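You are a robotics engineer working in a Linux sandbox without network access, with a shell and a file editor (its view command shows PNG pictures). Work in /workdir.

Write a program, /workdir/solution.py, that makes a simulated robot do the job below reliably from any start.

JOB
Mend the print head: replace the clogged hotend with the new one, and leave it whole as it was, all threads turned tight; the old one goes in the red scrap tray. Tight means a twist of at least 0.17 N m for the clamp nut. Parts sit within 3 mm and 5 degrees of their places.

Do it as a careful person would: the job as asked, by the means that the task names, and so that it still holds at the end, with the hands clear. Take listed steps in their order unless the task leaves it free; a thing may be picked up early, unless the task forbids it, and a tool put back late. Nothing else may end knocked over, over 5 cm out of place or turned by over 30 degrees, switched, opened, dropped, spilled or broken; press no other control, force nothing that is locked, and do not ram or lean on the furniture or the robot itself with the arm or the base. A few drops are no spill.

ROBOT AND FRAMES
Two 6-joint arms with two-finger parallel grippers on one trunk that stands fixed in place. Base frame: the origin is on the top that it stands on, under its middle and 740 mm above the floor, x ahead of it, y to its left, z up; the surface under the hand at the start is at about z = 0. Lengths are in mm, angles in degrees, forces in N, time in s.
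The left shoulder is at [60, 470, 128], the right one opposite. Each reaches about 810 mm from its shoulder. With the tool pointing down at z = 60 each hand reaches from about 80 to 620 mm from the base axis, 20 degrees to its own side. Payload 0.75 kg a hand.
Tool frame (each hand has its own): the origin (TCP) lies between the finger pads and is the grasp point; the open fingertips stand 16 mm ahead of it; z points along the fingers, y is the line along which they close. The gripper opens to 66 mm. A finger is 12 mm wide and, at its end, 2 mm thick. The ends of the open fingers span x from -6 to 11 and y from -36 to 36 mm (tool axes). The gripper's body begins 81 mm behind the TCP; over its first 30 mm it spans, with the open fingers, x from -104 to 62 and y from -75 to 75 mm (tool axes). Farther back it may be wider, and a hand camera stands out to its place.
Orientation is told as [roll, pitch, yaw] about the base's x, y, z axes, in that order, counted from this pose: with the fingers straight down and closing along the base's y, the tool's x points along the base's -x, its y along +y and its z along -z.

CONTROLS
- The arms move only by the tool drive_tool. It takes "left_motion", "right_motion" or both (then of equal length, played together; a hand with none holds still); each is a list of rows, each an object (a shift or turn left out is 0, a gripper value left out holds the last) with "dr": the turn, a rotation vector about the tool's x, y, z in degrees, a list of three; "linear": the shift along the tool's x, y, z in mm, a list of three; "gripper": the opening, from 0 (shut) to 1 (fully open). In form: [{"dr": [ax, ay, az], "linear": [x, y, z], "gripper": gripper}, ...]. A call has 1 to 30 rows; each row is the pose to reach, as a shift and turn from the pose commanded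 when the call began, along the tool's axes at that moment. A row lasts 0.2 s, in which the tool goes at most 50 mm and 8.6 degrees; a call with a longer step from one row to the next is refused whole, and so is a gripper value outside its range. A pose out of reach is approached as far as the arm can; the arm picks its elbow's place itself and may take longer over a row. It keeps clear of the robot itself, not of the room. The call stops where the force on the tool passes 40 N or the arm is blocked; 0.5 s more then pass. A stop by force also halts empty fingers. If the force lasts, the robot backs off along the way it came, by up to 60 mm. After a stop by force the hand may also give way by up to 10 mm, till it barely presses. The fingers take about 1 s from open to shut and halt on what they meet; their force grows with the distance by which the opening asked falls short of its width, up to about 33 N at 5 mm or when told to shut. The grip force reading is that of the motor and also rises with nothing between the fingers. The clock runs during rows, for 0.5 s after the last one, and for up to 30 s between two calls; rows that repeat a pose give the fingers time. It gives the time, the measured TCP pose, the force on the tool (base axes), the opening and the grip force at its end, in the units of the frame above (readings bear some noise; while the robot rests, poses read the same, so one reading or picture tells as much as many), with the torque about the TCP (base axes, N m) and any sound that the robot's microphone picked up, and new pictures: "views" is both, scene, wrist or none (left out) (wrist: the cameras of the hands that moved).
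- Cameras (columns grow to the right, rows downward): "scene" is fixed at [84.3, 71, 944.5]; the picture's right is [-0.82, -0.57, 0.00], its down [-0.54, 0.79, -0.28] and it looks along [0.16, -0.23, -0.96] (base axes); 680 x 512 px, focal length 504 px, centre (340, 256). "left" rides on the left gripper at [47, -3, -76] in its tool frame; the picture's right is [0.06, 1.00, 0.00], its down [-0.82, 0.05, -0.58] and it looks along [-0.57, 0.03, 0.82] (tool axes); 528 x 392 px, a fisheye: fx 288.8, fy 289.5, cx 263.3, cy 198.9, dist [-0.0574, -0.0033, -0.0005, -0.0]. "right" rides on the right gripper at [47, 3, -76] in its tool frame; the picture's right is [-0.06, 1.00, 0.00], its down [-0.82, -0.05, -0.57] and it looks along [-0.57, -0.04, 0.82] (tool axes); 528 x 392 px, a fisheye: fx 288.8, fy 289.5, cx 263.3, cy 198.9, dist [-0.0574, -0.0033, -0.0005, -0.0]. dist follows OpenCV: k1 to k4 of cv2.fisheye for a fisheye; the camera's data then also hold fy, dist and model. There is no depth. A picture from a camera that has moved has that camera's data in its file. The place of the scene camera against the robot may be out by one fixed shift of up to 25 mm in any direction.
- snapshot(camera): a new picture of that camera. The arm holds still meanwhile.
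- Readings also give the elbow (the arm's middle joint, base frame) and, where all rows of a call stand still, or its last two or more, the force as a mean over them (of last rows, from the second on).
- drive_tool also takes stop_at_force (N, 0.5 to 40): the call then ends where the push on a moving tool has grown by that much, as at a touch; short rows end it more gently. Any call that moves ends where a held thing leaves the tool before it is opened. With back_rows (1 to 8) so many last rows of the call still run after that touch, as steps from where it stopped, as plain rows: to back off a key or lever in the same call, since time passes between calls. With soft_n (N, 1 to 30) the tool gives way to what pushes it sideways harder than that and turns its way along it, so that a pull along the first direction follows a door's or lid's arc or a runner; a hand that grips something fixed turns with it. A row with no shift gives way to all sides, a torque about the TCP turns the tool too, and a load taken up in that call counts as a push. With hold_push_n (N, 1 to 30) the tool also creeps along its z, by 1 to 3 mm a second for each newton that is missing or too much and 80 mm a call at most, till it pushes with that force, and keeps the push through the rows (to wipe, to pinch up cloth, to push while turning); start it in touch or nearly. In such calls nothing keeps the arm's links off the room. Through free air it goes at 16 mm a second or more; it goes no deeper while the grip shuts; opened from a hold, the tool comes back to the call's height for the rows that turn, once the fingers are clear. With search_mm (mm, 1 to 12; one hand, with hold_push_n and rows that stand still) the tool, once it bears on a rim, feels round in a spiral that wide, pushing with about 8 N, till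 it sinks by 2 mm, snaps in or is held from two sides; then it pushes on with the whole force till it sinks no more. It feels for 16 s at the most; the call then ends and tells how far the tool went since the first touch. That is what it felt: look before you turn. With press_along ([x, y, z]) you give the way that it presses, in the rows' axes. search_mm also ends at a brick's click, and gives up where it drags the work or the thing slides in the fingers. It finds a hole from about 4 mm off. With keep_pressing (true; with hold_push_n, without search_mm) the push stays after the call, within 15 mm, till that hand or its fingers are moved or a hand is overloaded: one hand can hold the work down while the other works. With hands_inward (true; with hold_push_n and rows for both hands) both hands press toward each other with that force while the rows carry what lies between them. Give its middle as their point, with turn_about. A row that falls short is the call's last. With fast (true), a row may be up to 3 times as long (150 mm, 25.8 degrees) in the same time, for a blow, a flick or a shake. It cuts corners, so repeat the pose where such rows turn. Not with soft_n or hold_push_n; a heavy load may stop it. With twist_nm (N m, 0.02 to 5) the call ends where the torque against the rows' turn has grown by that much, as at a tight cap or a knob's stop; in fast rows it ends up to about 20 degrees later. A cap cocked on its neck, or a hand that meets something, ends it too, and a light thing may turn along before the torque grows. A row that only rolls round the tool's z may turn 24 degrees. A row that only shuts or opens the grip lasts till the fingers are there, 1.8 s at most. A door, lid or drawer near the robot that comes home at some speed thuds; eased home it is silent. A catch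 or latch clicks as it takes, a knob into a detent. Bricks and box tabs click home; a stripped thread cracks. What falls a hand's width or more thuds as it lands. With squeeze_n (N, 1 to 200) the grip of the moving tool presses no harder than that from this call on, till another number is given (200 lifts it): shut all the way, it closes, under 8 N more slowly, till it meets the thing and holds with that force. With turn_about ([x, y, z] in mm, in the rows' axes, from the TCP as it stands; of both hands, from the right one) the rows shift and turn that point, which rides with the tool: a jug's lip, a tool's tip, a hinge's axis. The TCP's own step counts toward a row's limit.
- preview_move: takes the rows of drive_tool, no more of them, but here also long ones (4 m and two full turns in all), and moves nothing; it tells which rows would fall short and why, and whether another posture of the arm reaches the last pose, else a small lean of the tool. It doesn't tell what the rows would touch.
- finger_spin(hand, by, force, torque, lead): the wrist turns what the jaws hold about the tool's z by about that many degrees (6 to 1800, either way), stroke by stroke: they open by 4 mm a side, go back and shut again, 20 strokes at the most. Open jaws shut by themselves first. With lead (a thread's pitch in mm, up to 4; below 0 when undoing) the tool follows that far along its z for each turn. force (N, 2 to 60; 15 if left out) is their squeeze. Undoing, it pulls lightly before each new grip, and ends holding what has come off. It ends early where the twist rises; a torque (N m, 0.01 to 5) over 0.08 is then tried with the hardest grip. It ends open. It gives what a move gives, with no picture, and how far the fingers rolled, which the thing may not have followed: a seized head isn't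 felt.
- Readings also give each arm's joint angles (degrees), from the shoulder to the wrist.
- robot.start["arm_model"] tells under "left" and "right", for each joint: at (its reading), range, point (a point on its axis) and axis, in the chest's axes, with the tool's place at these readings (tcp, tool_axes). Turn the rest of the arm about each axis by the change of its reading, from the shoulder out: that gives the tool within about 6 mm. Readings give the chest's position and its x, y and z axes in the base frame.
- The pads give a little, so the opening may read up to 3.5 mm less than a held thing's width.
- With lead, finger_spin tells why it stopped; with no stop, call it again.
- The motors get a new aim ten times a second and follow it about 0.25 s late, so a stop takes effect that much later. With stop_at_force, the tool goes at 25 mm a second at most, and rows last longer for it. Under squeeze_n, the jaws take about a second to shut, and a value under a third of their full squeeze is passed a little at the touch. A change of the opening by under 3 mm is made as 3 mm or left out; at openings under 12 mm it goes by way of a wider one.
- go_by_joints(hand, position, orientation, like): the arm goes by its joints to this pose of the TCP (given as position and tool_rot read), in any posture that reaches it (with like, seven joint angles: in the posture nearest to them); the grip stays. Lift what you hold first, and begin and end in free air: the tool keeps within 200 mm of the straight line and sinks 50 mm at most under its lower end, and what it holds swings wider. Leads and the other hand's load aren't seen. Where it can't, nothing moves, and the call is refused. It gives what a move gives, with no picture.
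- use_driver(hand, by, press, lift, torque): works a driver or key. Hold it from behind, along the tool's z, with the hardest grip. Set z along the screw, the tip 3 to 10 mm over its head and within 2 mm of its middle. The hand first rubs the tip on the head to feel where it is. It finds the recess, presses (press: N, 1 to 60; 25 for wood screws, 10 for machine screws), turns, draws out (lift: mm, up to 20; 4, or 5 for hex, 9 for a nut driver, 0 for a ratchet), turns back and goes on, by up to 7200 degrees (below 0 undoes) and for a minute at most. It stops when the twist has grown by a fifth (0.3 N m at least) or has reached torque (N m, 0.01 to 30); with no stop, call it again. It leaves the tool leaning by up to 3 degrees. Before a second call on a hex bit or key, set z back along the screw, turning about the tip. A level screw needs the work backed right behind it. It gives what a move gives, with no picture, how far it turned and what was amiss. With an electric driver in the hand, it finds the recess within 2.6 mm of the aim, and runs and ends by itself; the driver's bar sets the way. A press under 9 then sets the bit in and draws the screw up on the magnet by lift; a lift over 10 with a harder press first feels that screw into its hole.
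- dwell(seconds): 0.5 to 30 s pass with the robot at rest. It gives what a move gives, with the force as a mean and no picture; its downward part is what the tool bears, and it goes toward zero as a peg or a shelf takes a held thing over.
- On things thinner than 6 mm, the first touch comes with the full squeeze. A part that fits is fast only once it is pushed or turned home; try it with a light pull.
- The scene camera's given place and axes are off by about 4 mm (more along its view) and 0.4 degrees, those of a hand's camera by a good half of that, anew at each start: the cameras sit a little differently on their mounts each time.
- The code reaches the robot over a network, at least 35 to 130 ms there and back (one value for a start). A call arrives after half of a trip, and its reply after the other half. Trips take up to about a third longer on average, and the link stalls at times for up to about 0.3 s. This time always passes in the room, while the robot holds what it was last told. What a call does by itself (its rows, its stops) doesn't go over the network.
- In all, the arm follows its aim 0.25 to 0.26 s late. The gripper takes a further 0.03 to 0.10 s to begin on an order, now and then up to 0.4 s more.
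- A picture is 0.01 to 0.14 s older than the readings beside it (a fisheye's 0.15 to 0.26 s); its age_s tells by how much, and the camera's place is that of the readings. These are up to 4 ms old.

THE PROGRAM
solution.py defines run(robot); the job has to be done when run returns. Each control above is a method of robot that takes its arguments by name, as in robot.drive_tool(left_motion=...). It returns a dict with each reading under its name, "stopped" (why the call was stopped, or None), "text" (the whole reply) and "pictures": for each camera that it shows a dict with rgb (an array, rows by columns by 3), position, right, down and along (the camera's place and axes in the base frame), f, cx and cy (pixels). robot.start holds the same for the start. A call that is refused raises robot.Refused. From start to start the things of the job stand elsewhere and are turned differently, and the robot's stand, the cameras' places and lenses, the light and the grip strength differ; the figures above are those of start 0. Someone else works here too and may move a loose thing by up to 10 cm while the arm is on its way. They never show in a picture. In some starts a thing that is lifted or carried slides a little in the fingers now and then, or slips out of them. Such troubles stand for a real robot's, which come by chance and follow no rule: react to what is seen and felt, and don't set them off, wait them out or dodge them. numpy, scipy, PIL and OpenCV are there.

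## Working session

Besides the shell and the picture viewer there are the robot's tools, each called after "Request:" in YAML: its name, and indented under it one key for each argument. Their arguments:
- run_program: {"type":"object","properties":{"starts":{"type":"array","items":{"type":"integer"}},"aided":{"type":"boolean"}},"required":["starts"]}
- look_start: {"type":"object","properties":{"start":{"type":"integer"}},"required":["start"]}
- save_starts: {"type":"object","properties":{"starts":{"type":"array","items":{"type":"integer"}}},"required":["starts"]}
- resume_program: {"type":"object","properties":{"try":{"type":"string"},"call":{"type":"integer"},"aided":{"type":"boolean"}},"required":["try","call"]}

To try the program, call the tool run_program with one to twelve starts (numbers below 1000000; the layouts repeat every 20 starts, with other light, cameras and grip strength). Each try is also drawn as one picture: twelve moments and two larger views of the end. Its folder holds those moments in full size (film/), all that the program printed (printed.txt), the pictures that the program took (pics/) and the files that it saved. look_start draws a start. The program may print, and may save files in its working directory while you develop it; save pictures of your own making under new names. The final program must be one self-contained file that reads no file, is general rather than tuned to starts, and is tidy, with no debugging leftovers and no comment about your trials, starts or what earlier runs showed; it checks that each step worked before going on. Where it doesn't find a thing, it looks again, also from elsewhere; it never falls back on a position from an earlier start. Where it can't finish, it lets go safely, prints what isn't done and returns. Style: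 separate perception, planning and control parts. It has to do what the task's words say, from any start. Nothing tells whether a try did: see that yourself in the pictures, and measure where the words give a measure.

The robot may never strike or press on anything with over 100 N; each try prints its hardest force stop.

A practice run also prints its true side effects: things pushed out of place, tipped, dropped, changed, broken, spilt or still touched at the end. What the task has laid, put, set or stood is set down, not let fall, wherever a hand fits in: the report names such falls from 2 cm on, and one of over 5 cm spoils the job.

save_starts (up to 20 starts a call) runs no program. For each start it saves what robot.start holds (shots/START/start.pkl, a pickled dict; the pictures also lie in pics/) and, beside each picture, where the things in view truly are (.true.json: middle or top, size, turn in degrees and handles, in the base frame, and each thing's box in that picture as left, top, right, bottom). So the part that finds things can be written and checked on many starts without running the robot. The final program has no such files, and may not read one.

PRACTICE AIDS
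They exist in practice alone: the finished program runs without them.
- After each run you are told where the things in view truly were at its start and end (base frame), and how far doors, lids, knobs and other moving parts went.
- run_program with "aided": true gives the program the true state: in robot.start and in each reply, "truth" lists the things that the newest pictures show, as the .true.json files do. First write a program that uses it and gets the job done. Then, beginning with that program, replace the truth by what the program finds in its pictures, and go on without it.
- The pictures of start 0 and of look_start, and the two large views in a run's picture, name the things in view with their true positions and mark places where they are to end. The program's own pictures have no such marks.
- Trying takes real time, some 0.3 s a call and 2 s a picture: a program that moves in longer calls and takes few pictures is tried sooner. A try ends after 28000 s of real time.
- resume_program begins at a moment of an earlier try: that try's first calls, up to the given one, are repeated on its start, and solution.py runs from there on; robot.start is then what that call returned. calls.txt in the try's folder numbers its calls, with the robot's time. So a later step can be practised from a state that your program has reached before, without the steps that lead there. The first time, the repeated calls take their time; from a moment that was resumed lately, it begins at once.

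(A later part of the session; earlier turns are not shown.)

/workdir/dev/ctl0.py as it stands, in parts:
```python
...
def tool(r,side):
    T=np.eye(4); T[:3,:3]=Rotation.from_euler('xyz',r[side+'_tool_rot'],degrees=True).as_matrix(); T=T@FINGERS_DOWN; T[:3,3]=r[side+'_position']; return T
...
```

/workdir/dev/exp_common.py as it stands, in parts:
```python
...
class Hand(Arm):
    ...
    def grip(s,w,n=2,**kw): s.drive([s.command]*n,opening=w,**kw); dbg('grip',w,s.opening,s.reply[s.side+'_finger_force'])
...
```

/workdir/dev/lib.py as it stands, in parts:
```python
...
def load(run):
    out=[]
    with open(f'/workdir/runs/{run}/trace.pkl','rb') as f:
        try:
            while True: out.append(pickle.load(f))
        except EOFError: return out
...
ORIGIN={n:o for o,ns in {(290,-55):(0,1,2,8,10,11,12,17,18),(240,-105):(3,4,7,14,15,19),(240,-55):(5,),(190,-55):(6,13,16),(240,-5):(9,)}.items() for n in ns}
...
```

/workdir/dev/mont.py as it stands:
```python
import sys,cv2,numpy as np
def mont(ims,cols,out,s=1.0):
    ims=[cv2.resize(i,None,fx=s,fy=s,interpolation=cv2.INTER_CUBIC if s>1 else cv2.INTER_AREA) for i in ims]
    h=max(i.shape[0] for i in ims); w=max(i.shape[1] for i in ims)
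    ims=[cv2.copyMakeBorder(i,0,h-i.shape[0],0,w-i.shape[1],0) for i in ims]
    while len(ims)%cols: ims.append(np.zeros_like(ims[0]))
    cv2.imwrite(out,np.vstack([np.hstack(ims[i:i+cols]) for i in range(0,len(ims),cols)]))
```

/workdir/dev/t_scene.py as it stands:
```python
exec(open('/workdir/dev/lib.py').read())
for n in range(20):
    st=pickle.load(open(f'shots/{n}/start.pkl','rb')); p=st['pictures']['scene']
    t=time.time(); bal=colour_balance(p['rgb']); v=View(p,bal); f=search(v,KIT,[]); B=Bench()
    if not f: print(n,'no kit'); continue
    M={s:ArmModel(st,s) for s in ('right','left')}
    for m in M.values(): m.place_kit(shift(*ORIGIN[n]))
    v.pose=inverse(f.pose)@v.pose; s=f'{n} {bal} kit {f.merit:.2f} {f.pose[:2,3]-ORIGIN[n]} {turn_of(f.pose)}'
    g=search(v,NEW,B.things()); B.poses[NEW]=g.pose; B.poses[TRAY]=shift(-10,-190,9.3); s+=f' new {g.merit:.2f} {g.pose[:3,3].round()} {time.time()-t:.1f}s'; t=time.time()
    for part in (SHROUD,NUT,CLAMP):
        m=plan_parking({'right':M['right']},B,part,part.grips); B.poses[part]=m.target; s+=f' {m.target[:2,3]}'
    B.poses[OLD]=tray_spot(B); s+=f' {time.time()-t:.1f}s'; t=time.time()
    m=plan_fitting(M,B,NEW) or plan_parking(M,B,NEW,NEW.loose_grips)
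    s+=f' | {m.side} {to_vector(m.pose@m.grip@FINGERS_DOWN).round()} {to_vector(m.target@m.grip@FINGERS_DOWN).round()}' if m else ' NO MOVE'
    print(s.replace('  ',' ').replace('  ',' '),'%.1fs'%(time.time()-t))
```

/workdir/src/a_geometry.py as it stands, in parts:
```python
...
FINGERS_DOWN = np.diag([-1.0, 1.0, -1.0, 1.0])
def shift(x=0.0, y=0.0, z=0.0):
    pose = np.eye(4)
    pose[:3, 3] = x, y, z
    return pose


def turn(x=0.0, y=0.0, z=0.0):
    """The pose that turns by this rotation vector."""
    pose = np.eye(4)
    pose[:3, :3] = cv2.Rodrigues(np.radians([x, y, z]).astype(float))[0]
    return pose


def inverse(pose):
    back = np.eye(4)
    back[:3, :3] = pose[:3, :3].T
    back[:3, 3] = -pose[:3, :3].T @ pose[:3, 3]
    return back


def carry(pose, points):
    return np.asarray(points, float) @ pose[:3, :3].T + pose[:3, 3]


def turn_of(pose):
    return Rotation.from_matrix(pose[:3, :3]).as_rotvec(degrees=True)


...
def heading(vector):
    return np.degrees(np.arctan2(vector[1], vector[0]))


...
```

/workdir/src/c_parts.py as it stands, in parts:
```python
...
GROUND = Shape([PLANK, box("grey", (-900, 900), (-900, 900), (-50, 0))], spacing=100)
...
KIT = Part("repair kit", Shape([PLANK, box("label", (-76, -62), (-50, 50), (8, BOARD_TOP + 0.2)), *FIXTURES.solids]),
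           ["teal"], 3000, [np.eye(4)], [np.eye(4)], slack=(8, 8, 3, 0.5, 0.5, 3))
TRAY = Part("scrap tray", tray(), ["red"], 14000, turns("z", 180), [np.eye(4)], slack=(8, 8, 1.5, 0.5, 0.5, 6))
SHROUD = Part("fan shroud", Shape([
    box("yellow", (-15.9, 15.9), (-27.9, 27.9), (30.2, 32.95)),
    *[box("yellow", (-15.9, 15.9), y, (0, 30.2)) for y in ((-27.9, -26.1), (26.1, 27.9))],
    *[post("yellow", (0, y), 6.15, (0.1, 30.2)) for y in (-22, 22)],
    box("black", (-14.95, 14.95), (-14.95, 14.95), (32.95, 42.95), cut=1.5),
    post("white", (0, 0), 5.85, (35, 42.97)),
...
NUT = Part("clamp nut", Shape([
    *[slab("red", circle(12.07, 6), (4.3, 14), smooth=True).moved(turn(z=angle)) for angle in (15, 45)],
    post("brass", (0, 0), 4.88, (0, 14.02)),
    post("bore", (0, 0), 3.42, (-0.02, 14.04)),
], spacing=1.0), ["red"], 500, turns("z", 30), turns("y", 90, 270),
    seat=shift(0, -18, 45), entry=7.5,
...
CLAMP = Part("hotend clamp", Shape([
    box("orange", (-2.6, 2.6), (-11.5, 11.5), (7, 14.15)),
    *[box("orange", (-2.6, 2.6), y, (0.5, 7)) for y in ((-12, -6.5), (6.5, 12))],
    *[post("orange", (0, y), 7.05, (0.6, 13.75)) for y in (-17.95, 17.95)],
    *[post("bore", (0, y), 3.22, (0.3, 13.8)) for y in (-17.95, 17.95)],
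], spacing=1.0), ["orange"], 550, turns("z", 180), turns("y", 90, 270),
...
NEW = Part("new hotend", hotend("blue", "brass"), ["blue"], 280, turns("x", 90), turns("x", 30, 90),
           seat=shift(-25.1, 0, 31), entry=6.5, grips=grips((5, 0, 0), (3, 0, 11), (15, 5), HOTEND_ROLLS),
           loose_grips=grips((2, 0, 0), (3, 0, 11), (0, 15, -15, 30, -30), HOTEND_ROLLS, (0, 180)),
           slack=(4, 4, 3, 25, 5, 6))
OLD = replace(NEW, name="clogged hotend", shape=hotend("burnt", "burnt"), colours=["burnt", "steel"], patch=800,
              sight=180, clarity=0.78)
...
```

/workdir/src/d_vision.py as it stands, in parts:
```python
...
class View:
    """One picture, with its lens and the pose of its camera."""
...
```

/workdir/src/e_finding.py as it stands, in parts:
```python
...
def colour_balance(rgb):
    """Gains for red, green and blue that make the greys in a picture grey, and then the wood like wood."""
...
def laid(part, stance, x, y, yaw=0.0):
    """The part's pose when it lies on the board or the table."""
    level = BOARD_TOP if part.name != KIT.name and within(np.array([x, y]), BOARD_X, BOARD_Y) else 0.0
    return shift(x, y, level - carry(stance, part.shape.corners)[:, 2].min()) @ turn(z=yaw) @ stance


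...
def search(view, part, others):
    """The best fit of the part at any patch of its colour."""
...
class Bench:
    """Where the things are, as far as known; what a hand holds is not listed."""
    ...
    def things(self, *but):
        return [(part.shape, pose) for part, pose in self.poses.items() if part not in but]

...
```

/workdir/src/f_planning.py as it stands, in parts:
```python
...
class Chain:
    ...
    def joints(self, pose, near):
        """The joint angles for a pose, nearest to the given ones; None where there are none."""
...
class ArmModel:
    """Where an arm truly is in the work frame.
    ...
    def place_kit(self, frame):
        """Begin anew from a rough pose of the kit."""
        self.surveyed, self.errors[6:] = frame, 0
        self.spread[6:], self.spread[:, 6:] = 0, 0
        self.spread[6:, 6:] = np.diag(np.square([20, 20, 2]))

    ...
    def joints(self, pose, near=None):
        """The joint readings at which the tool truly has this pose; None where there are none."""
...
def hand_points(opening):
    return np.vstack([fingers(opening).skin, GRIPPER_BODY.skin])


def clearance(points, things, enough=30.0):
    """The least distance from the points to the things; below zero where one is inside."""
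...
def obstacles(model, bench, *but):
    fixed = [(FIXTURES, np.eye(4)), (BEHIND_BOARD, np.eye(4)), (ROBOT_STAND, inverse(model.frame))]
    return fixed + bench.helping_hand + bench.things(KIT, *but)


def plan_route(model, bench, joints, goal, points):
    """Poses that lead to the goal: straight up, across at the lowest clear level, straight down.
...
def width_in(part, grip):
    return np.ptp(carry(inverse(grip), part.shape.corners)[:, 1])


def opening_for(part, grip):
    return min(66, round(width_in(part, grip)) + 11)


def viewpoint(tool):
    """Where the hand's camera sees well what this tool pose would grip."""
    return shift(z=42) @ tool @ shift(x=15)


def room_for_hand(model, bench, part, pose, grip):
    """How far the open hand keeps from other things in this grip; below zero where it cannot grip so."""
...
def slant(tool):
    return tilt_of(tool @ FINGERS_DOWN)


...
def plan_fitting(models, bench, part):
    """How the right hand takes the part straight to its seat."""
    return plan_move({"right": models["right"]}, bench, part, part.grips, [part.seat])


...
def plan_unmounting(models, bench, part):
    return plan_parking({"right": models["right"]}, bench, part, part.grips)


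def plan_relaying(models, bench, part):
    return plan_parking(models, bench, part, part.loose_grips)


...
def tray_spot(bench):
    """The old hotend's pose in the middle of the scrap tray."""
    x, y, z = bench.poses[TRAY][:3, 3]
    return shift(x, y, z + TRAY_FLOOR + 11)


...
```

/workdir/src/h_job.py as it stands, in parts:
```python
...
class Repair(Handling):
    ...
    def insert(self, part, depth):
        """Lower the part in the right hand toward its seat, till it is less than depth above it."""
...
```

```bash
cd /workdir && ls runs | tail -12; python3 dev/t_scene.py 2>&1 | cut -c1-260
```

```text
026_start0
026_start6
027_start1
027_start13
027_start6
027_start8
029_start29
029_start32
029_start34
029_start37
029_start6
029_start8
0 [1.03 1. 1.01] kit 0.33 [ 5.4 -11.3] [-0.64 0.09 0.29] new 0.48 [-115. 127. 11.] 18.5s [ 80. -90.] [ 0. -80.] [ 70. -180.] 1.5s | right [-115. 128. 22. 0. -2. 72.] [ -1. 80. 31. 0. 0. 180.] 1.7s
1 [1. 1. 0.98] kit 0.39 [-22.84 1.93] [0.05 0.12 0.48] new 0.47 [-164. 52. 11.] 11.6s [ 80. -90.] [ 0. -80.] [ 70. -180.] 1.5s | right [-165. 59. 22. 10. 6. 114.] [-18. 4. 42. -20. -5. 1.] 0.0s
2 [0.92 1. 1.06] kit 0.37 [-4.78 -4.78] [-0.01 -0.19 0.31] new 0.46 [-23. 85. 19.] 16.7s [ 80. -90.] [ 0. -80.] [ 70. -180.] 2.6s | right [-17. 84. 31. 1. -5. -6.] [-18. 0. 42. 0. -5. 0.] 0.0s
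3 [1.03 1. 0.97] kit 0.48 [ 4.19 13.29] [-0.44 0.28 0.11] new 0.46 [-95. 89. 20.] 10.3s [ 80. -90.] [ 0. -80.] [ 70. -180.] 1.5s | right [-101. 88. 31. -9. 0. -175.] [-18. 0. 42. 0. -5. 0.] 0.0s
4 [1.01 1. 0.98] kit 0.51 [15.06 -8.47] [0.13 0.1 0.12] new 0.58 [-46. 161. 19.] 9.7s [ 80. -90.] [ 0. -80.] [ 70. -180.] 1.5s | right [-39. 163. 30. 3. -3. 22.] [-18. 0. 42. 0. -5. 0.] 0.0s
5 [1.01 1. 0.99] kit 0.50 [-14.69 9.71] [0.07 0.46 0.27] new 0.59 [-45. 95. 18.] 6.7s [ 80. -90.] [ 0. -80.] [ 70. -180.] 1.4s | right [-41. 88. 28. 11. -8. -45.] [-18. 5. 41. -24. -5. 1.] 0.0s
6 [0.98 1. 1.02] kit 0.51 [-2.63 1.11] [ 0.23 -0.03 -0.2 ] new 0.51 [-59. 76. 18.] 9.8s [ 80. -90.] [ 0. -80.] [ 70. -180.] 1.5s | right [-52. 75. 30. -1. -4. -10.] [-18. 0. 42. 0. -5. 0.] 0.0s
7 [1. 1. 1.01] kit 0.48 [15.86 -0.35] [-0.71 -0.07 0.21] new 0.59 [-17. 86. 20.] 9.7s [ 80. -90.] [ 0. -80.] [ 70. -180.] 1.5s | right [-13. 91. 32. -7. -12. 35.] [-18. -4. 42. 20. -5. -1.] 0.0s
8 [0.94 1. 1.06] kit 0.50 [8.91 0.97] [0.11 0.27 0.39] new 0.55 [-34. 225. 20.] 6.9s [ 80. -90.] [ 0. -80.] [ 70. -180.] 1.5s | left [-34. 228. 30. -7. 3. 68.] [ -1. 79. 31. -0. -6. 180.] 2.4s
9 [0.96 1. 1.01] kit 0.48 [ -9.2 -17.05] [-0.57 -0.02 -0.01] new 0.59 [-50. 215. 20.] 9.5s [ 80. -90.] [ 0. -80.] [ 70. -180.] 3.8s | left [-48. 220. 31. -3. -1. 58.] [ 5. 71. 31. -4. 0. 0.] 2.3s
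10 [1. 1. 0.98] kit 0.47 [ 5.2 -1.26] [-0.1 0.27 0.59] new 0.58 [-31. 177. 20.] 9.2s [ 80. -90.] [ 0. -80.] [ 70. -180.] 1.5s | right [-39. 177. 31. 3. -22. 155.] [-18. 3. 42. -16. -5. 1.] 0.1s
11 [1. 1. 1.] kit 0.43 [9.17 1.69] [0.01 0.19 0.02] new 0.39 [-96. 75. 11.] 8.9s [ 80. -90.] [ 0. -80.] [ 70. -180.] 1.5s | right [-102. 80. 22. 2. -4. 135.] [-18. -1. 42. 4. -5. -0.] 0.0s
12 [0.94 1. 1.04] kit 0.42 [ -5.51 -13.36] [0.09 0.16 0.33] new 0.54 [-92. 158. 11.] 11.6s [ 80. -90.] [ 0. -80.] [ 70. -180.] 1.5s | left [-95. 154. 22. 9. -11. -92.] [ 5. 77. 31. 16. 0. 0.] 1.6s
13 [0.98 1. 1.01] kit 0.49 [ 3.72 -8.48] [-0.46 0.77 -0.04] new 0.47 [-68. 178. 19.] 9.3s [ 80. -90.] [ 0. -80.] [ 70. -180.] 1.5s | right [-76. 177. 29. 1. -19. 171.] [-18. -4. 42. 20. -5. -1.] 0.0s
14 [0.98 1. 1.01] kit 0.44 [-16.38 0.03] [0.05 0.41 0.19] new 0.53 [-22. 202. 19.] 13.3s [ 80. -90.] [ 0. -80.] [ 70. -180.] 1.5s | right [-22. 203. 30. -3. -28. 6.] [ 9. 81. 31. -4. -30. 1.] 0.9s
15 [1.06 1. 0.93] kit 0.44 [-5.52 4.91] [-0.93 0.18 -0.08] new 0.53 [ 2. 194. 20.] 12.5s [ 80. -90.] [ 0. -80.] [ 70. -180.] 1.5s | right [ 1. 195. 31. 23. -11. 128.] [ 12. 80. 32. 0. -15. 0.] 0.9s
16 [0.99 1. 0.95] kit 0.53 [ 4.64 -13.44] [-0.2 0.15 0.07] new 0.61 [-52. 154. 20.] 6.8s [ 80. -90.] [ 0. -80.] [ 70. -180.] 1.5s | right [-52. 155. 31. 1. 0. 65.] [ -1. 79. 31. -0. -6. 180.] 1.6s
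17 [0.87 1. 1.08] kit 0.34 [ 2.07 -7.81] [-0.02 0.03 0.22] new 0.52 [-27. 225. 20.] 13.6s [ 80. -90.] [ 0. -80.] [ 70. -180.] 1.5s | left [ -32. 226. 32. -3. -7. -177.] [ 5. 79. 31. 4. 0. 0.] 2.2s
18 [0.96 1. 1.05] kit 0.46 [-5.21 9.69] [0.56 0.25 0.23] new 0.49 [-134. 123. 11.] 9.0s [ 80. -90.] [ 0. -80.] [ 70. -180.] 1.5s | right [-135. 124. 22. -1. -1. 90.] [ -1. 80. 31. 0. 0. 180.] 1.7s
19 [1.01 1. 0.99] kit 0.47 [-7.52 9.84] [-0.11 0.37 -0.05] new 0.48 [-156. 136. 11.] 10.8s [ 80. -90.] [ 0. -80.] [ 70. -180.] 1.6s | right [-154. 144. 22. 14. 7. 95.] [-18. -2. 42. 12. -5. -1.] 0.0s
```

```bash
cd /workdir && grep -E "TASK|SETBACK|reach|spot (hotend clamp|fan)|NOT SPOT" runs/029_start8/dbg.txt | sed -E 's/ +/ /g; s/\[ /[/g' | cut -c1-170 | head -90; ls runs/029_start8
```

```text
== TASK take off fan shroud
reach fan shroud right [-28.88 0. 49.77 0. -13. 0. ] to [82.12 -110. 43.77 0. -13. 0. ]
 spot fan shroud 0.53 223.51 [-30.95 0.55 14.96 -0.04 -0.8 -0.12]
 spot fan shroud 0.36 192.76 [-31.15 0.35 15.1 -0.04 -0.5 -0.19]
 spot fan shroud 0.44 221.87 [82.15 -108.83 9.62 0.19 -0.33 -0.45]
== TASK take off clamp nut
reach clamp nut right [0. -18. 64. 0. 0. 30.] to [0. -80. 28.32 0. 0. 0. ]
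== TASK take off hotend clamp
reach hotend clamp right [-0.21 0. 51.37 0. -15. 0. ] to [69.79 -200. 29.37 0. -15. 0. ]
 spot hotend clamp 0.43 78.00 [-0.29 -0.05 31.02 -0. -0.24 0.36]
 spot hotend clamp 0.46 89.78 [0.16 -0.21 30.63 0.36 -0.24 0.55]
 spot hotend clamp 0.38 101.35 [70.14 -200.25 9.08 -0.43 -1.04 -0.25]
== TASK scrap clogged hotend
reach clogged hotend right [-18.07 0. 42.22 0. -5. 0. ] to [-4.12 -189.35 35.59 0. -5. 0. ]
== TASK fit new hotend
reach new hotend left [-34.21 227.09 30.69 -7.44 2.79 68.22] to [-1. 79.23 31.27 -0. -6.28 179.89]
reach new hotend right [6.77 75.78 30.25 4.37 -5.02 -0.38] to [-18.07 2.33 41.97 -11.99 -4.98 0.52]
== TASK fit hotend clamp
reach hotend clamp right [69.57 -200.1 29.44 -0.46 -16.04 -0.19] to [-0.21 0. 51.37 0. -15. 0. ]
 spot hotend clamp 0.34 90.94 [68.3 -200. 8.71 -0.79 -1.7 -0.68]
 spot hotend clamp 0.44 64.62 [113.81 -162.73 8.29 0.35 -0.49 2.18]
SETBACK the hotend clamp has moved
 spot fan shroud 0.54 91.13 [83.23 -108.13 9.54 -1.92 -0.41 -0.83]
 spot hotend clamp 0.32 33.42 [115.5 -163.55 9.11 -0.31 -1.11 1.14]
== TASK fit hotend clamp
reach hotend clamp right [115.31 -163.44 29.48 -21.64 -0.72 -177.6 ] to [-0.21 0. 51.37 0. -15. 0. ]
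 spot hotend clamp 0.41 114.86 [114.51 -162.07 10.19 -0.28 0.51 1.57]
SETBACK no hand can get at the hotend clamp
 spot fan shroud 0.54 90.83 [83.42 -108.24 9.38 -2.13 -0.63 -0.83]
 spot hotend clamp 0.38 88.00 [114.25 -162.57 9.61 2.08 -0.85 -178.62]
== TASK fit hotend clamp
reach hotend clamp right [113.98 -162.37 29.98 -21.26 -1.12 -177.44] to [-0.21 0. 51.37 0. -15. 0. ]
 spot hotend clamp 0.40 111.89 [114.33 -161.62 10.28 -1.34 -0.96 -178.1 ]
SETBACK no hand can get at the hotend clamp
 spot fan shroud 0.52 70.57 [83.54 -108.32 9.22 -2.25 -0.73 -0.81]
 spot hotend clamp 0.43 97.16 [114.49 -162.37 9.93 1.35 -1. -178.61]
== TASK fit hotend clamp
reach hotend clamp right [114.39 -162.15 30.3 -21.98 -1.27 -177.35] to [-0.21 0. 51.37 0. -15. 0. ]
 spot hotend clamp 0.42 111.82 [114.85 -161.38 10.27 -0.52 -0.11 -178.44]
SETBACK no hand can get at the hotend clamp
 spot fan shroud 0.52 71.13 [83.66 -108.35 9.07 -2.27 -0.78 -0.76]
 spot hotend clamp 0.46 85.06 [114.14 -161.54 10.24 -0.47 -0.5 1.5 ]
== TASK fit hotend clamp
reach hotend clamp right [114.17 -161.38 30.61 -22.54 -1.03 -177.14] to [-0.21 0. 51.37 0. -15. 0. ]
 spot hotend clamp 0.41 111.82 [114.69 -160.74 10.66 -0.35 1. 1.82]
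SETBACK no hand can get at the hotend clamp
 spot fan shroud 0.52 70.95 [83.72 -108.32 8.91 -2.22 -0.81 -0.81]
 spot hotend clamp 0.41 79.67 [114.49 -161.74 9.79 -0.45 -0.54 1.71]
== TASK fit hotend clamp
reach hotend clamp right [114.51 -161.58 30.16 -22.45 -1.04 -176.95] to [-0.21 0. 51.37 0. -15. 0. ]
 spot hotend clamp 0.41 111.66 [114.75 -160.96 10.43 -0.3 0.76 1.77]
SETBACK no hand can get at the hotend clamp
 spot fan shroud 0.52 71.02 [83.8 -108.34 8.75 -2.21 -0.85 -0.78]
 spot hotend clamp 0.44 86.85 [114.56 -162.09 9.43 2.09 -2.67 -178.94]
== TASK fit hotend clamp
reach hotend clamp right [114.28 -161.48 29.79 -21.31 -2.86 -177.91] to [-0.21 0. 51.37 0. -15. 0. ]
 spot hotend clamp 0.42 111.25 [114.75 -161.08 10.11 -1.45 -0.24 -178.36]
SETBACK no hand can get at the hotend clamp
 spot fan shroud 0.52 70.69 [83.84 -108.35 8.61 -2.21 -0.84 -0.81]
 spot hotend clamp 0.42 92.71 [114.33 -161.68 9.94 1.65 -0.73 -178.67]
== TASK fit hotend clamp
reach hotend clamp right [114.16 -161.51 30.31 -21.7 -0.99 -177.43] to [-0.21 0. 51.37 0. -15. 0. ]
 spot hotend clamp 0.40 109.77 [114.86 -160.83 10.34 -1.54 0.34 -178.64]
 spot hotend clamp 0.37 87.23 [115.01 -161.24 10.16 -1.79 0.23 -178.51]
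 spot hotend clamp 0.35 83.27 [70.63 -199.81 10.25 -0. -1.25 0.19]
reach hotend clamp right [69.98 -199.81 30.61 0.02 -16.25 0.19] to [-0.21 0. 51.37 0. -15. 0. ]
 spot hotend clamp 0.36 104.64 [71.03 -200.03 9.06 -0.22 -1.33 0.06]
 spot hotend clamp 0.37 108.87 [71.14 -200.05 9.08 -0.2 -1.56 0.07]
 spot hotend clamp 0.41 76.07 [-0.1 -0.62 30.78 -0.1 0.02 0.66]
== TASK fit clamp nut
reach clamp nut right [0.74 -78.83 30.89 -0.5 2.25 -0.59] to [0. -18. 64. 0. 0. 0.]
== TASK fit fan shroud
reach fan shroud right [85.46 -107.05 43.08 -2.3 -13.84 -0.55] to [-28.88 0. 49.77 0. -13. 0. ]
 spot fan shroud 0.47 226.12 [79.94 -107.65 9.45 -0.19 -0.07 -1.77]
 spot fan shroud 0.43 217.75 [80.21 -107.74 9.4 -0.14 -0.1 -1.84]
 spot fan shroud 0.53 226.66 [-30.96 -0.26 15.04 0.07 -0.52 -0.16]
SETBACK the repair kit is not in the scene camera's picture
SETBACK the repair kit is not in the scene camera's picture
calls.txt
dbg.txt
film
film.png
pics
printed.txt
solution.py
trace.pkl
```

```bash
cd /workdir && python3 - <<'E'
import cv2,glob,sys
sys.path.insert(0,'dev')
from mont import mont
import pickle
ims=[]
for n in (0,3,5,6,8,9):
    p=pickle.load(open(f'shots/{n}/start.pkl','rb'))['pictures']['scene']['rgb'][...,::-1].copy(); cv2.putText(p,str(n),(5,25),0,1,(0,255,255),2); ims.append(p)
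mont(ims,3,'view/a.png')
E
cat shots/8/pics/*scene.true.json | python3 -c "
import json,sys
for t in json.load(sys.stdin): print(t if isinstance(t,str) else {k:v for k,v in t.items() if k!='box'})" | cut -c1-250 | head -20
```

```text
time_s
things
```

View /workdir/view/a.png

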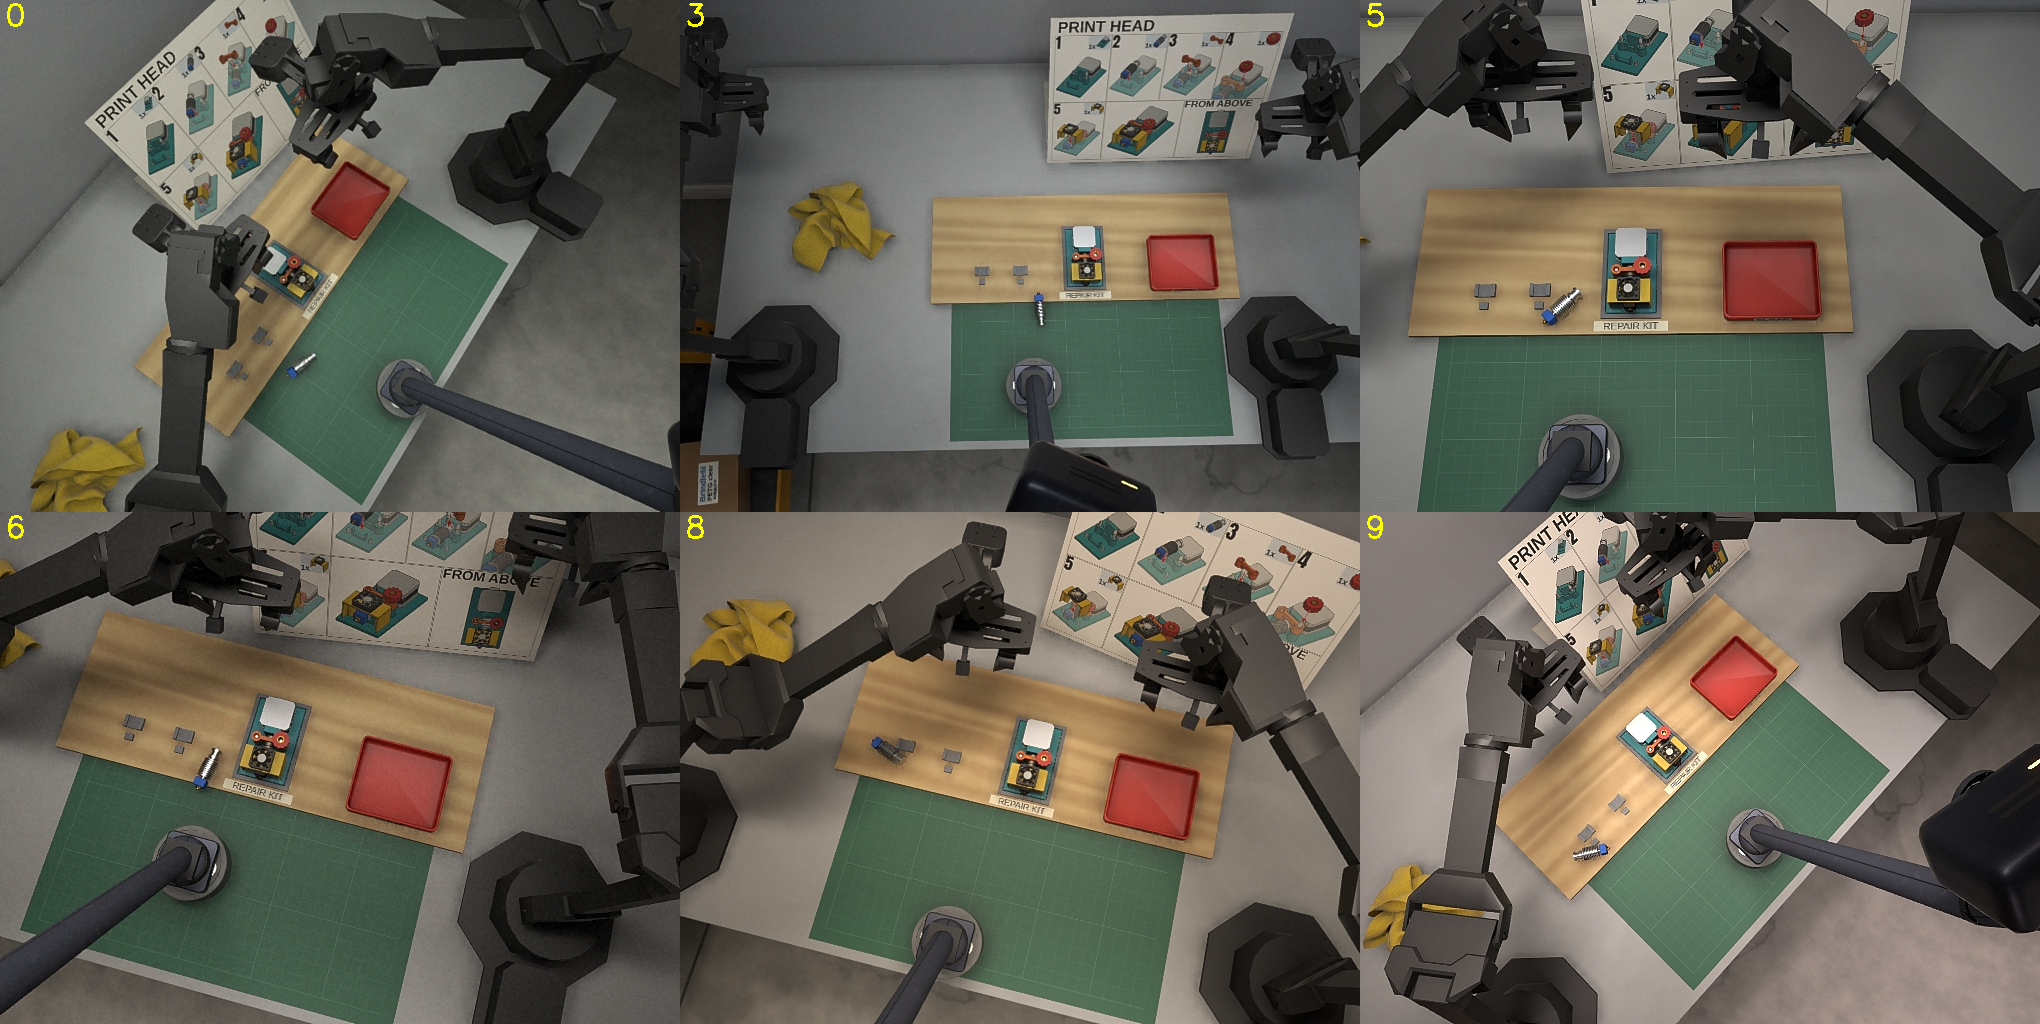

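```bash
cd /workdir && cat > dev/t_plan.py <<'E'
# t_plan.py mode count seed : planner on random placements.  mode: new | moved | fallen
exec(open('/workdir/dev/lib.py').read())
mode,count,seed=sys.argv[1],int(sys.argv[2]),int(sys.argv[3])
def truth(n):
    for t in json.load(open(_g.glob(f'shots/{n}/**/*scene.true.json',recursive=True)[0]))['things']:
        if 'new' in t['name']: return t
if not os.path.exists('dev/newposes.pkl'):
    out={}
    for n in range(20):
        st=pickle.load(open(f'shots/{n}/start.pkl','rb')); p=st['pictures']['scene']; v=View(p,colour_balance(p['rgb'])); f=search(v,KIT,[]); v.pose=inverse(f.pose)@v.pose
        out[n]=search(v,NEW,Bench().things()).pose
    pickle.dump(out,open('dev/newposes.pkl','wb'))
NP=pickle.load(open('dev/newposes.pkl','rb')); cache={}
def setup(n):
    st=pickle.load(open(f'shots/{n}/start.pkl','rb')); M={s:ArmModel(st,s) for s in ('right','left')}
    for m in M.values(): m.place_kit(shift(*ORIGIN[n]))
    B=Bench(); B.poses[NEW]=NP[n]; B.poses[TRAY]=shift(-10,-190,9.3)
    for part in (SHROUD,NUT,CLAMP):
        if (ORIGIN[n],part) not in cache: cache[ORIGIN[n],part]=plan_unmounting(M,B,part).target
        B.poses[part]=cache[ORIGIN[n],part]
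    B.poses[OLD]=tray_spot(B)
    return M,B
def case(i):
    rng=np.random.default_rng([seed,i]); n=i%20; M,B=setup(n)
    order=[NEW,CLAMP,NUT,SHROUD]; k=0 if mode=='new' else rng.integers(4); part=order[k]
    for p in order[:k]: B.poses[p]=p.seat
    P=B.poses[part]
    for _ in range(200):
        d=rng.uniform(0,3) if mode=='new' else rng.uniform(30,100); a=rng.uniform(0,6.28); xy=P[:2,3]+d*np.array([np.cos(a),np.sin(a)])
        yaw=heading(P[:3,0])+rng.uniform(-5,5); stance=turn(x=rng.uniform(-45,45)) if part is NEW else np.eye(4)
        if mode=='fallen':
            yaw=rng.uniform(0,360)
            if part is not NEW: stance=part.stances[rng.integers(len(part.stances))]
        pose=laid(part,stance,*xy,yaw); pts=carry(pose,part.shape.skin)
        if clearance(pts,obstacles(M['right'],B,part))>(6 if mode=='moved' else 0) and clearance(pts,[(GROUND,np.eye(4))])>-0.5: break
    B.poses[part]=pose
    return n,M,B,part,pose,stance
if __name__=='__main__' and count:
  bad=0; kinds={}
  for i in range(count):
    n,M,B,part,pose,stance=case(i); t=time.time()
    m=plan_fitting(M,B,part) or plan_relaying(M,B,part); t=time.time()-t
    s=f'{i} L{n} {part.name} at {pose[:3,3].round()} yaw {heading(pose[:3,0]):.0f} stance {turn_of(stance).round()} {t:.1f}s'
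    if not m: bad+=1; print(s,'NO MOVE'); continue
    md=M[m.side]; tool=m.pose@m.grip; room=room_for_hand(md,B,part,m.pose,m.grip); key=(m.side,m.interim); kinds[key]=kinds.get(key,0)+1
    s+=f' {m.side} {"relay" if m.interim else "direct"} slant {slant(tool):.0f}/{slant(m.target@m.grip):.0f} room {room:.1f}'
    try:
        step='view'; q=md.joints(shift(-25,-35 if m.side=='right' else 35,110)@FINGERS_DOWN); plan_route(md,B,q,viewpoint(tool),hand_points(66))
        step='near'; plan_route(md,B,md.joints(viewpoint(tool)),tool@shift(z=-26),hand_points(opening_for(part,m.grip)))
        step='carry'; del B.poses[part]; pts=np.vstack([hand_points(round(width_in(part,m.grip))),carry(inverse(m.grip),part.shape.skin)])
        plan_route(md,B,md.joints(shift(z=25)@tool),shift(z=35)@m.target@m.grip@shift(x=25) if m.interim else shift(z=part.entry+6)@m.target@m.grip,pts)
    except Setback as e: bad+=1; print(s,'ROUTE',step); continue
    if room<2 or slant(tool)>32 or t>8: print(s)
  print('bad',bad,'of',count,kinds)
E
python3 dev/t_plan.py new 0 0; (python3 dev/t_plan.py new 160 0 > /tmp/p1.txt 2>&1 &  python3 dev/t_plan.py moved 200 0 > /tmp/p2.txt 2>&1; wait); cat /tmp/p1.txt /tmp/p2.txt | sed -E 's/ +/ /g'
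```

```text
0 L0 new hotend at [-115. 129. 11.] yaw -112 stance [-44. 0. 0.] 1.9s NO MOVE
8 L8 new hotend at [-35. 224. 21.] yaw -115 stance [38. 0. 0.] 2.0s NO MOVE
9 L9 new hotend at [-48. 215. 20.] yaw 55 stance [15. 0. 0.] 2.4s left relay slant 15/19 room 0.1
12 L12 new hotend at [-93. 157. 11.] yaw -94 stance [-26. 0. 0.] 1.8s NO MOVE
14 L14 new hotend at [-22. 202. 21.] yaw 5 stance [-36. 0. 0.] 0.8s NO MOVE
16 L16 new hotend at [-55. 153. 21.] yaw -112 stance [39. 0. 0.] 2.0s NO MOVE
17 L17 new hotend at [-26. 224. 20.] yaw -174 stance [-30. 0. 0.] 1.8s NO MOVE
19 L19 new hotend at [-156. 136. 11.] yaw 93 stance [-19. 0. 0.] 0.5s NO MOVE
25 L5 new hotend at [-45. 96. 21.] yaw -41 stance [-45. 0. 0.] 1.7s NO MOVE
28 L8 new hotend at [-32. 224. 20.] yaw -111 stance [-19. 0. 0.] 2.3s NO MOVE
29 L9 new hotend at [-50. 215. 20.] yaw 54 stance [25. 0. 0.] 2.0s left relay slant 32/32 room 0.4
30 L10 new hotend at [-31. 176. 20.] yaw 154 stance [20. 0. 0.] 2.1s NO MOVE
32 L12 new hotend at [-92. 158. 11.] yaw -87 stance [41. 0. 0.] 1.8s NO MOVE
34 L14 new hotend at [-23. 201. 21.] yaw 3 stance [-44. 0. 0.] 0.4s NO MOVE
35 L15 new hotend at [ 1. 195. 21.] yaw 130 stance [-41. 0. 0.] 0.4s NO MOVE
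37 L17 new hotend at [-26. 226. 20.] yaw -177 stance [-12. 0. 0.] 2.4s left relay slant 30/32 room 0.0
48 L8 new hotend at [-33. 224. 21.] yaw -109 stance [36. 0. 0.] 2.2s NO MOVE
52 L12 new hotend at [-92. 158. 11.] yaw -91 stance [-42. 0. 0.] 1.9s NO MOVE
54 L14 new hotend at [-23. 202. 20.] yaw 1 stance [-13. 0. 0.] 1.0s left relay slant 1/12 room 0.2
55 L15 new hotend at [ 3. 194. 20.] yaw 133 stance [24. 0. 0.] 0.8s left relay slant 8/16 room 1.0
57 L17 new hotend at [-26. 224. 20.] yaw -177 stance [17. 0. 0.] 2.5s left relay slant 5/12 room 1.2
58 L18 new hotend at [-136. 122. 11.] yaw -93 stance [39. 0. 0.] 2.0s NO MOVE
59 L19 new hotend at [-155. 136. 11.] yaw 99 stance [-27. 0. 0.] 0.5s NO MOVE
60 L0 new hotend at [-112. 126. 11.] yaw -106 stance [-43. 0. 0.] 2.1s NO MOVE
61 L1 new hotend at [-165. 51. 11.] yaw 116 stance [-39. 0. 0.] 1.9s NO MOVE
68 L8 new hotend at [-31. 225. 21.] yaw -115 stance [-41. 0. 0.] 1.9s NO MOVE
69 L9 new hotend at [-49. 214. 21.] yaw 56 stance [37. 0. 0.] 1.9s NO MOVE
70 L10 new hotend at [-30. 179. 20.] yaw 160 stance [-5. 0. 0.] 2.4s left relay slant 33/31 room 4.2
73 L13 new hotend at [-68. 179. 21.] yaw 169 stance [44. 0. 0.] 1.8s NO MOVE
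74 L14 new hotend at [-22. 202. 20.] yaw 5 stance [4. 0. 0.] 1.0s right relay slant 30/30 room 0.1
75 L15 new hotend at [ 3. 197. 20.] yaw 135 stance [15. 0. 0.] 0.9s right relay slant 30/32 room 0.5
77 L17 new hotend at [-26. 225. 20.] yaw -179 stance [6. 0. 0.] 2.4s left relay slant 6/0 room 0.4
79 L19 new hotend at [-155. 136. 11.] yaw 97 stance [-34. 0. 0.] 0.4s NO MOVE
81 L1 new hotend at [-166. 52. 11.] yaw 112 stance [-32. 0. 0.] 2.1s NO MOVE
82 L2 new hotend at [-23. 86. 21.] yaw -7 stance [45. 0. 0.] 1.8s NO MOVE
88 L8 new hotend at [-33. 226. 20.] yaw -109 stance [3. 0. 0.] 3.8s left relay slant 1/4 room 0.9
89 L9 new hotend at [-52. 216. 20.] yaw 62 stance [29. 0. 0.] 2.1s left relay slant 13/16 room 0.5
92 L12 new hotend at [-93. 157. 11.] yaw -91 stance [-13. 0. 0.] 1.7s NO MOVE
95 L15 new hotend at [ 2. 194. 21.] yaw 129 stance [-42. 0. 0.] 0.4s NO MOVE
97 L17 new hotend at [-27. 227. 20.] yaw 179 stance [15. 0. 0.] 2.3s left relay slant 7/8 room 0.8
101 L1 new hotend at [-163. 52. 11.] yaw 113 stance [-42. 0. 0.] 1.7s NO MOVE
104 L4 new hotend at [-46. 160. 21.] yaw 17 stance [-43. 0. 0.] 0.4s NO MOVE
108 L8 new hotend at [-32. 223. 21.] yaw -114 stance [-36. 0. 0.] 1.8s NO MOVE
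109 L9 new hotend at [-47. 215. 21.] yaw 59 stance [-36. 0. 0.] 2.1s NO MOVE
114 L14 new hotend at [-21. 202. 20.] yaw 5 stance [-26. 0. 0.] 0.9s left relay slant 10/16 room 1.8
115 L15 new hotend at [ 2. 195. 20.] yaw 129 stance [7. 0. 0.] 0.7s right relay slant 30/30 room 0.1
117 L17 new hotend at [-26. 225. 20.] yaw -173 stance [-0. 0. 0.] 2.5s left relay slant 4/4 room 0.0
120 L0 new hotend at [-114. 126. 11.] yaw -109 stance [43. 0. 0.] 1.9s NO MOVE
125 L5 new hotend at [-44. 97. 21.] yaw -42 stance [-41. 0. 0.] 1.9s NO MOVE
128 L8 new hotend at [-33. 227. 20.] yaw -108 stance [24. 0. 0.] 2.5s left relay slant 8/16 room 1.4
130 L10 new hotend at [-34. 177. 20.] yaw 152 stance [24. 0. 0.] 2.0s NO MOVE
132 L12 new hotend at [-92. 159. 11.] yaw -94 stance [-33. 0. 0.] 1.9s NO MOVE
134 L14 new hotend at [-22. 200. 21.] yaw 7 stance [-40. 0. 0.] 0.5s NO MOVE
135 L15 new hotend at [ 2. 194. 20.] yaw 131 stance [-24. 0. 0.] 0.5s NO MOVE
137 L17 new hotend at [-27. 225. 20.] yaw -174 stance [-23. 0. 0.] 2.0s NO MOVE
138 L18 new hotend at [-134. 123. 11.] yaw -86 stance [-39. 0. 0.] 2.2s NO MOVE
140 L0 new hotend at [-115. 127. 11.] yaw -110 stance [40. 0. 0.] 2.1s NO MOVE
141 L1 new hotend at [-161. 51. 11.] yaw 118 stance [-40. 0. 0.] 1.9s NO MOVE
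146 L6 new hotend at [-58. 76. 21.] yaw -7 stance [-44. 0. 0.] 1.9s NO MOVE
148 L8 new hotend at [-33. 225. 20.] yaw -109 stance [-15. 0. 0.] 2.9s left relay slant 15/19 room 0.3
149 L9 new hotend at [-50. 215. 21.] yaw 62 stance [-44. 0. 0.] 1.9s NO MOVE
155 L15 new hotend at [ 1. 195. 21.] yaw 132 stance [41. 0. 0.] 0.5s NO MOVE
156 L16 new hotend at [-53. 155. 21.] yaw -110 stance [40. 0. 0.] 1.8s NO MOVE
157 L17 new hotend at [-27. 225. 20.] yaw -176 stance [-22. 0. 0.] 2.1s NO MOVE
bad 46 of 160 {('right', False): 70, ('left', True): 23, ('right', True): 21}
17 L17 new hotend at [-53. 281. 21.] yaw -173 stance [-39. 0. 0.] 2.2s NO MOVE
18 L18 hotend clamp at [ 99. -159. 9.] yaw -3 stance [0. 0. 0.] 0.0s right direct slant 15/15 room 0.0
19 L19 hotend clamp at [ 105. -162. 9.] yaw -2 stance [0. 0. 0.] 0.0s right direct slant 15/15 room 0.1
27 L7 hotend clamp at [ 39. -91. 9.] yaw 5 stance [0. 0. 0.] 0.7s right relay slant 30/30 room 0.1
32 L12 hotend clamp at [ 79. -150. 9.] yaw -1 stance [0. 0. 0.] 0.6s NO MOVE
44 L4 new hotend at [-122. 180. 11.] yaw 22 stance [-42. 0. 0.] 0.5s NO MOVE
60 L0 clamp nut at [ 50. -57. 9.] yaw -2 stance [0. 0. 0.] 0.0s right direct slant 0/0 room 0.3
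69 L9 hotend clamp at [ 47. -95. 9.] yaw 4 stance [0. 0. 0.] 2.0s right relay slant 30/30 room 1.3
81 L1 hotend clamp at [ 139. -188. 9.] yaw 5 stance [0. 0. 0.] 0.0s right direct slant 15/15 room 1.8
112 L12 new hotend at [-94. 122. 11.] yaw -91 stance [-25. 0. 0.] 1.8s NO MOVE
119 L19 new hotend at [-161. 98. 11.] yaw 99 stance [26. 0. 0.] 0.6s NO MOVE
129 L9 clamp nut at [ 59. -141. 9.] yaw -2 stance [0. 0. 0.] 0.0s right direct slant 0/0 room 1.5
135 L15 hotend clamp at [ 95. -160. 9.] yaw -0 stance [0. 0. 0.] 0.7s NO MOVE
138 L18 clamp nut at [ 70. -140. 9.] yaw -4 stance [0. 0. 0.] 0.0s right direct slant 0/0 room 0.9
149 L9 new hotend at [ 30. 207. 21.] yaw 53 stance [-39. 0. 0.] 2.2s NO MOVE
158 L18 new hotend at [-208. 183. 11.] yaw -90 stance [-39. 0. 0.] 2.1s NO MOVE
159 L19 clamp nut at [ 35. -99. 9.] yaw -0 stance [0. 0. 0.] 0.0s right direct slant 0/0 room 1.9
162 L2 clamp nut at [ 38. -107. 9.] yaw 2 stance [0. 0. 0.] 0.0s right direct slant 0/0 room 0.5
177 L17 clamp nut at [ 56. -144. 9.] yaw -1 stance [0. 0. 0.] 0.1s right direct slant 0/0 room 0.2
180 L0 clamp nut at [ 60. -97. 9.] yaw 5 stance [0. 0. 0.] 0.6s right relay slant 30/30 room 0.2
186 L6 clamp nut at [ 99. -77. 9.] yaw -2 stance [0. 0. 0.] 0.5s NO MOVE
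190 L10 clamp nut at [ 57. -143. 9.] yaw -1 stance [0. 0. 0.] 0.0s right direct slant 0/0 room 1.1
196 L16 new hotend at [-66. 239. 21.] yaw -119 stance [39. 0. 0.] 2.0s NO MOVE
199 L19 hotend clamp at [ 120. -159. 9.] yaw 5 stance [0. 0. 0.] 0.0s right direct slant 15/15 room 1.3
bad 10 of 200 {('right', False): 171, ('right', True): 10, ('left', True): 9}
```

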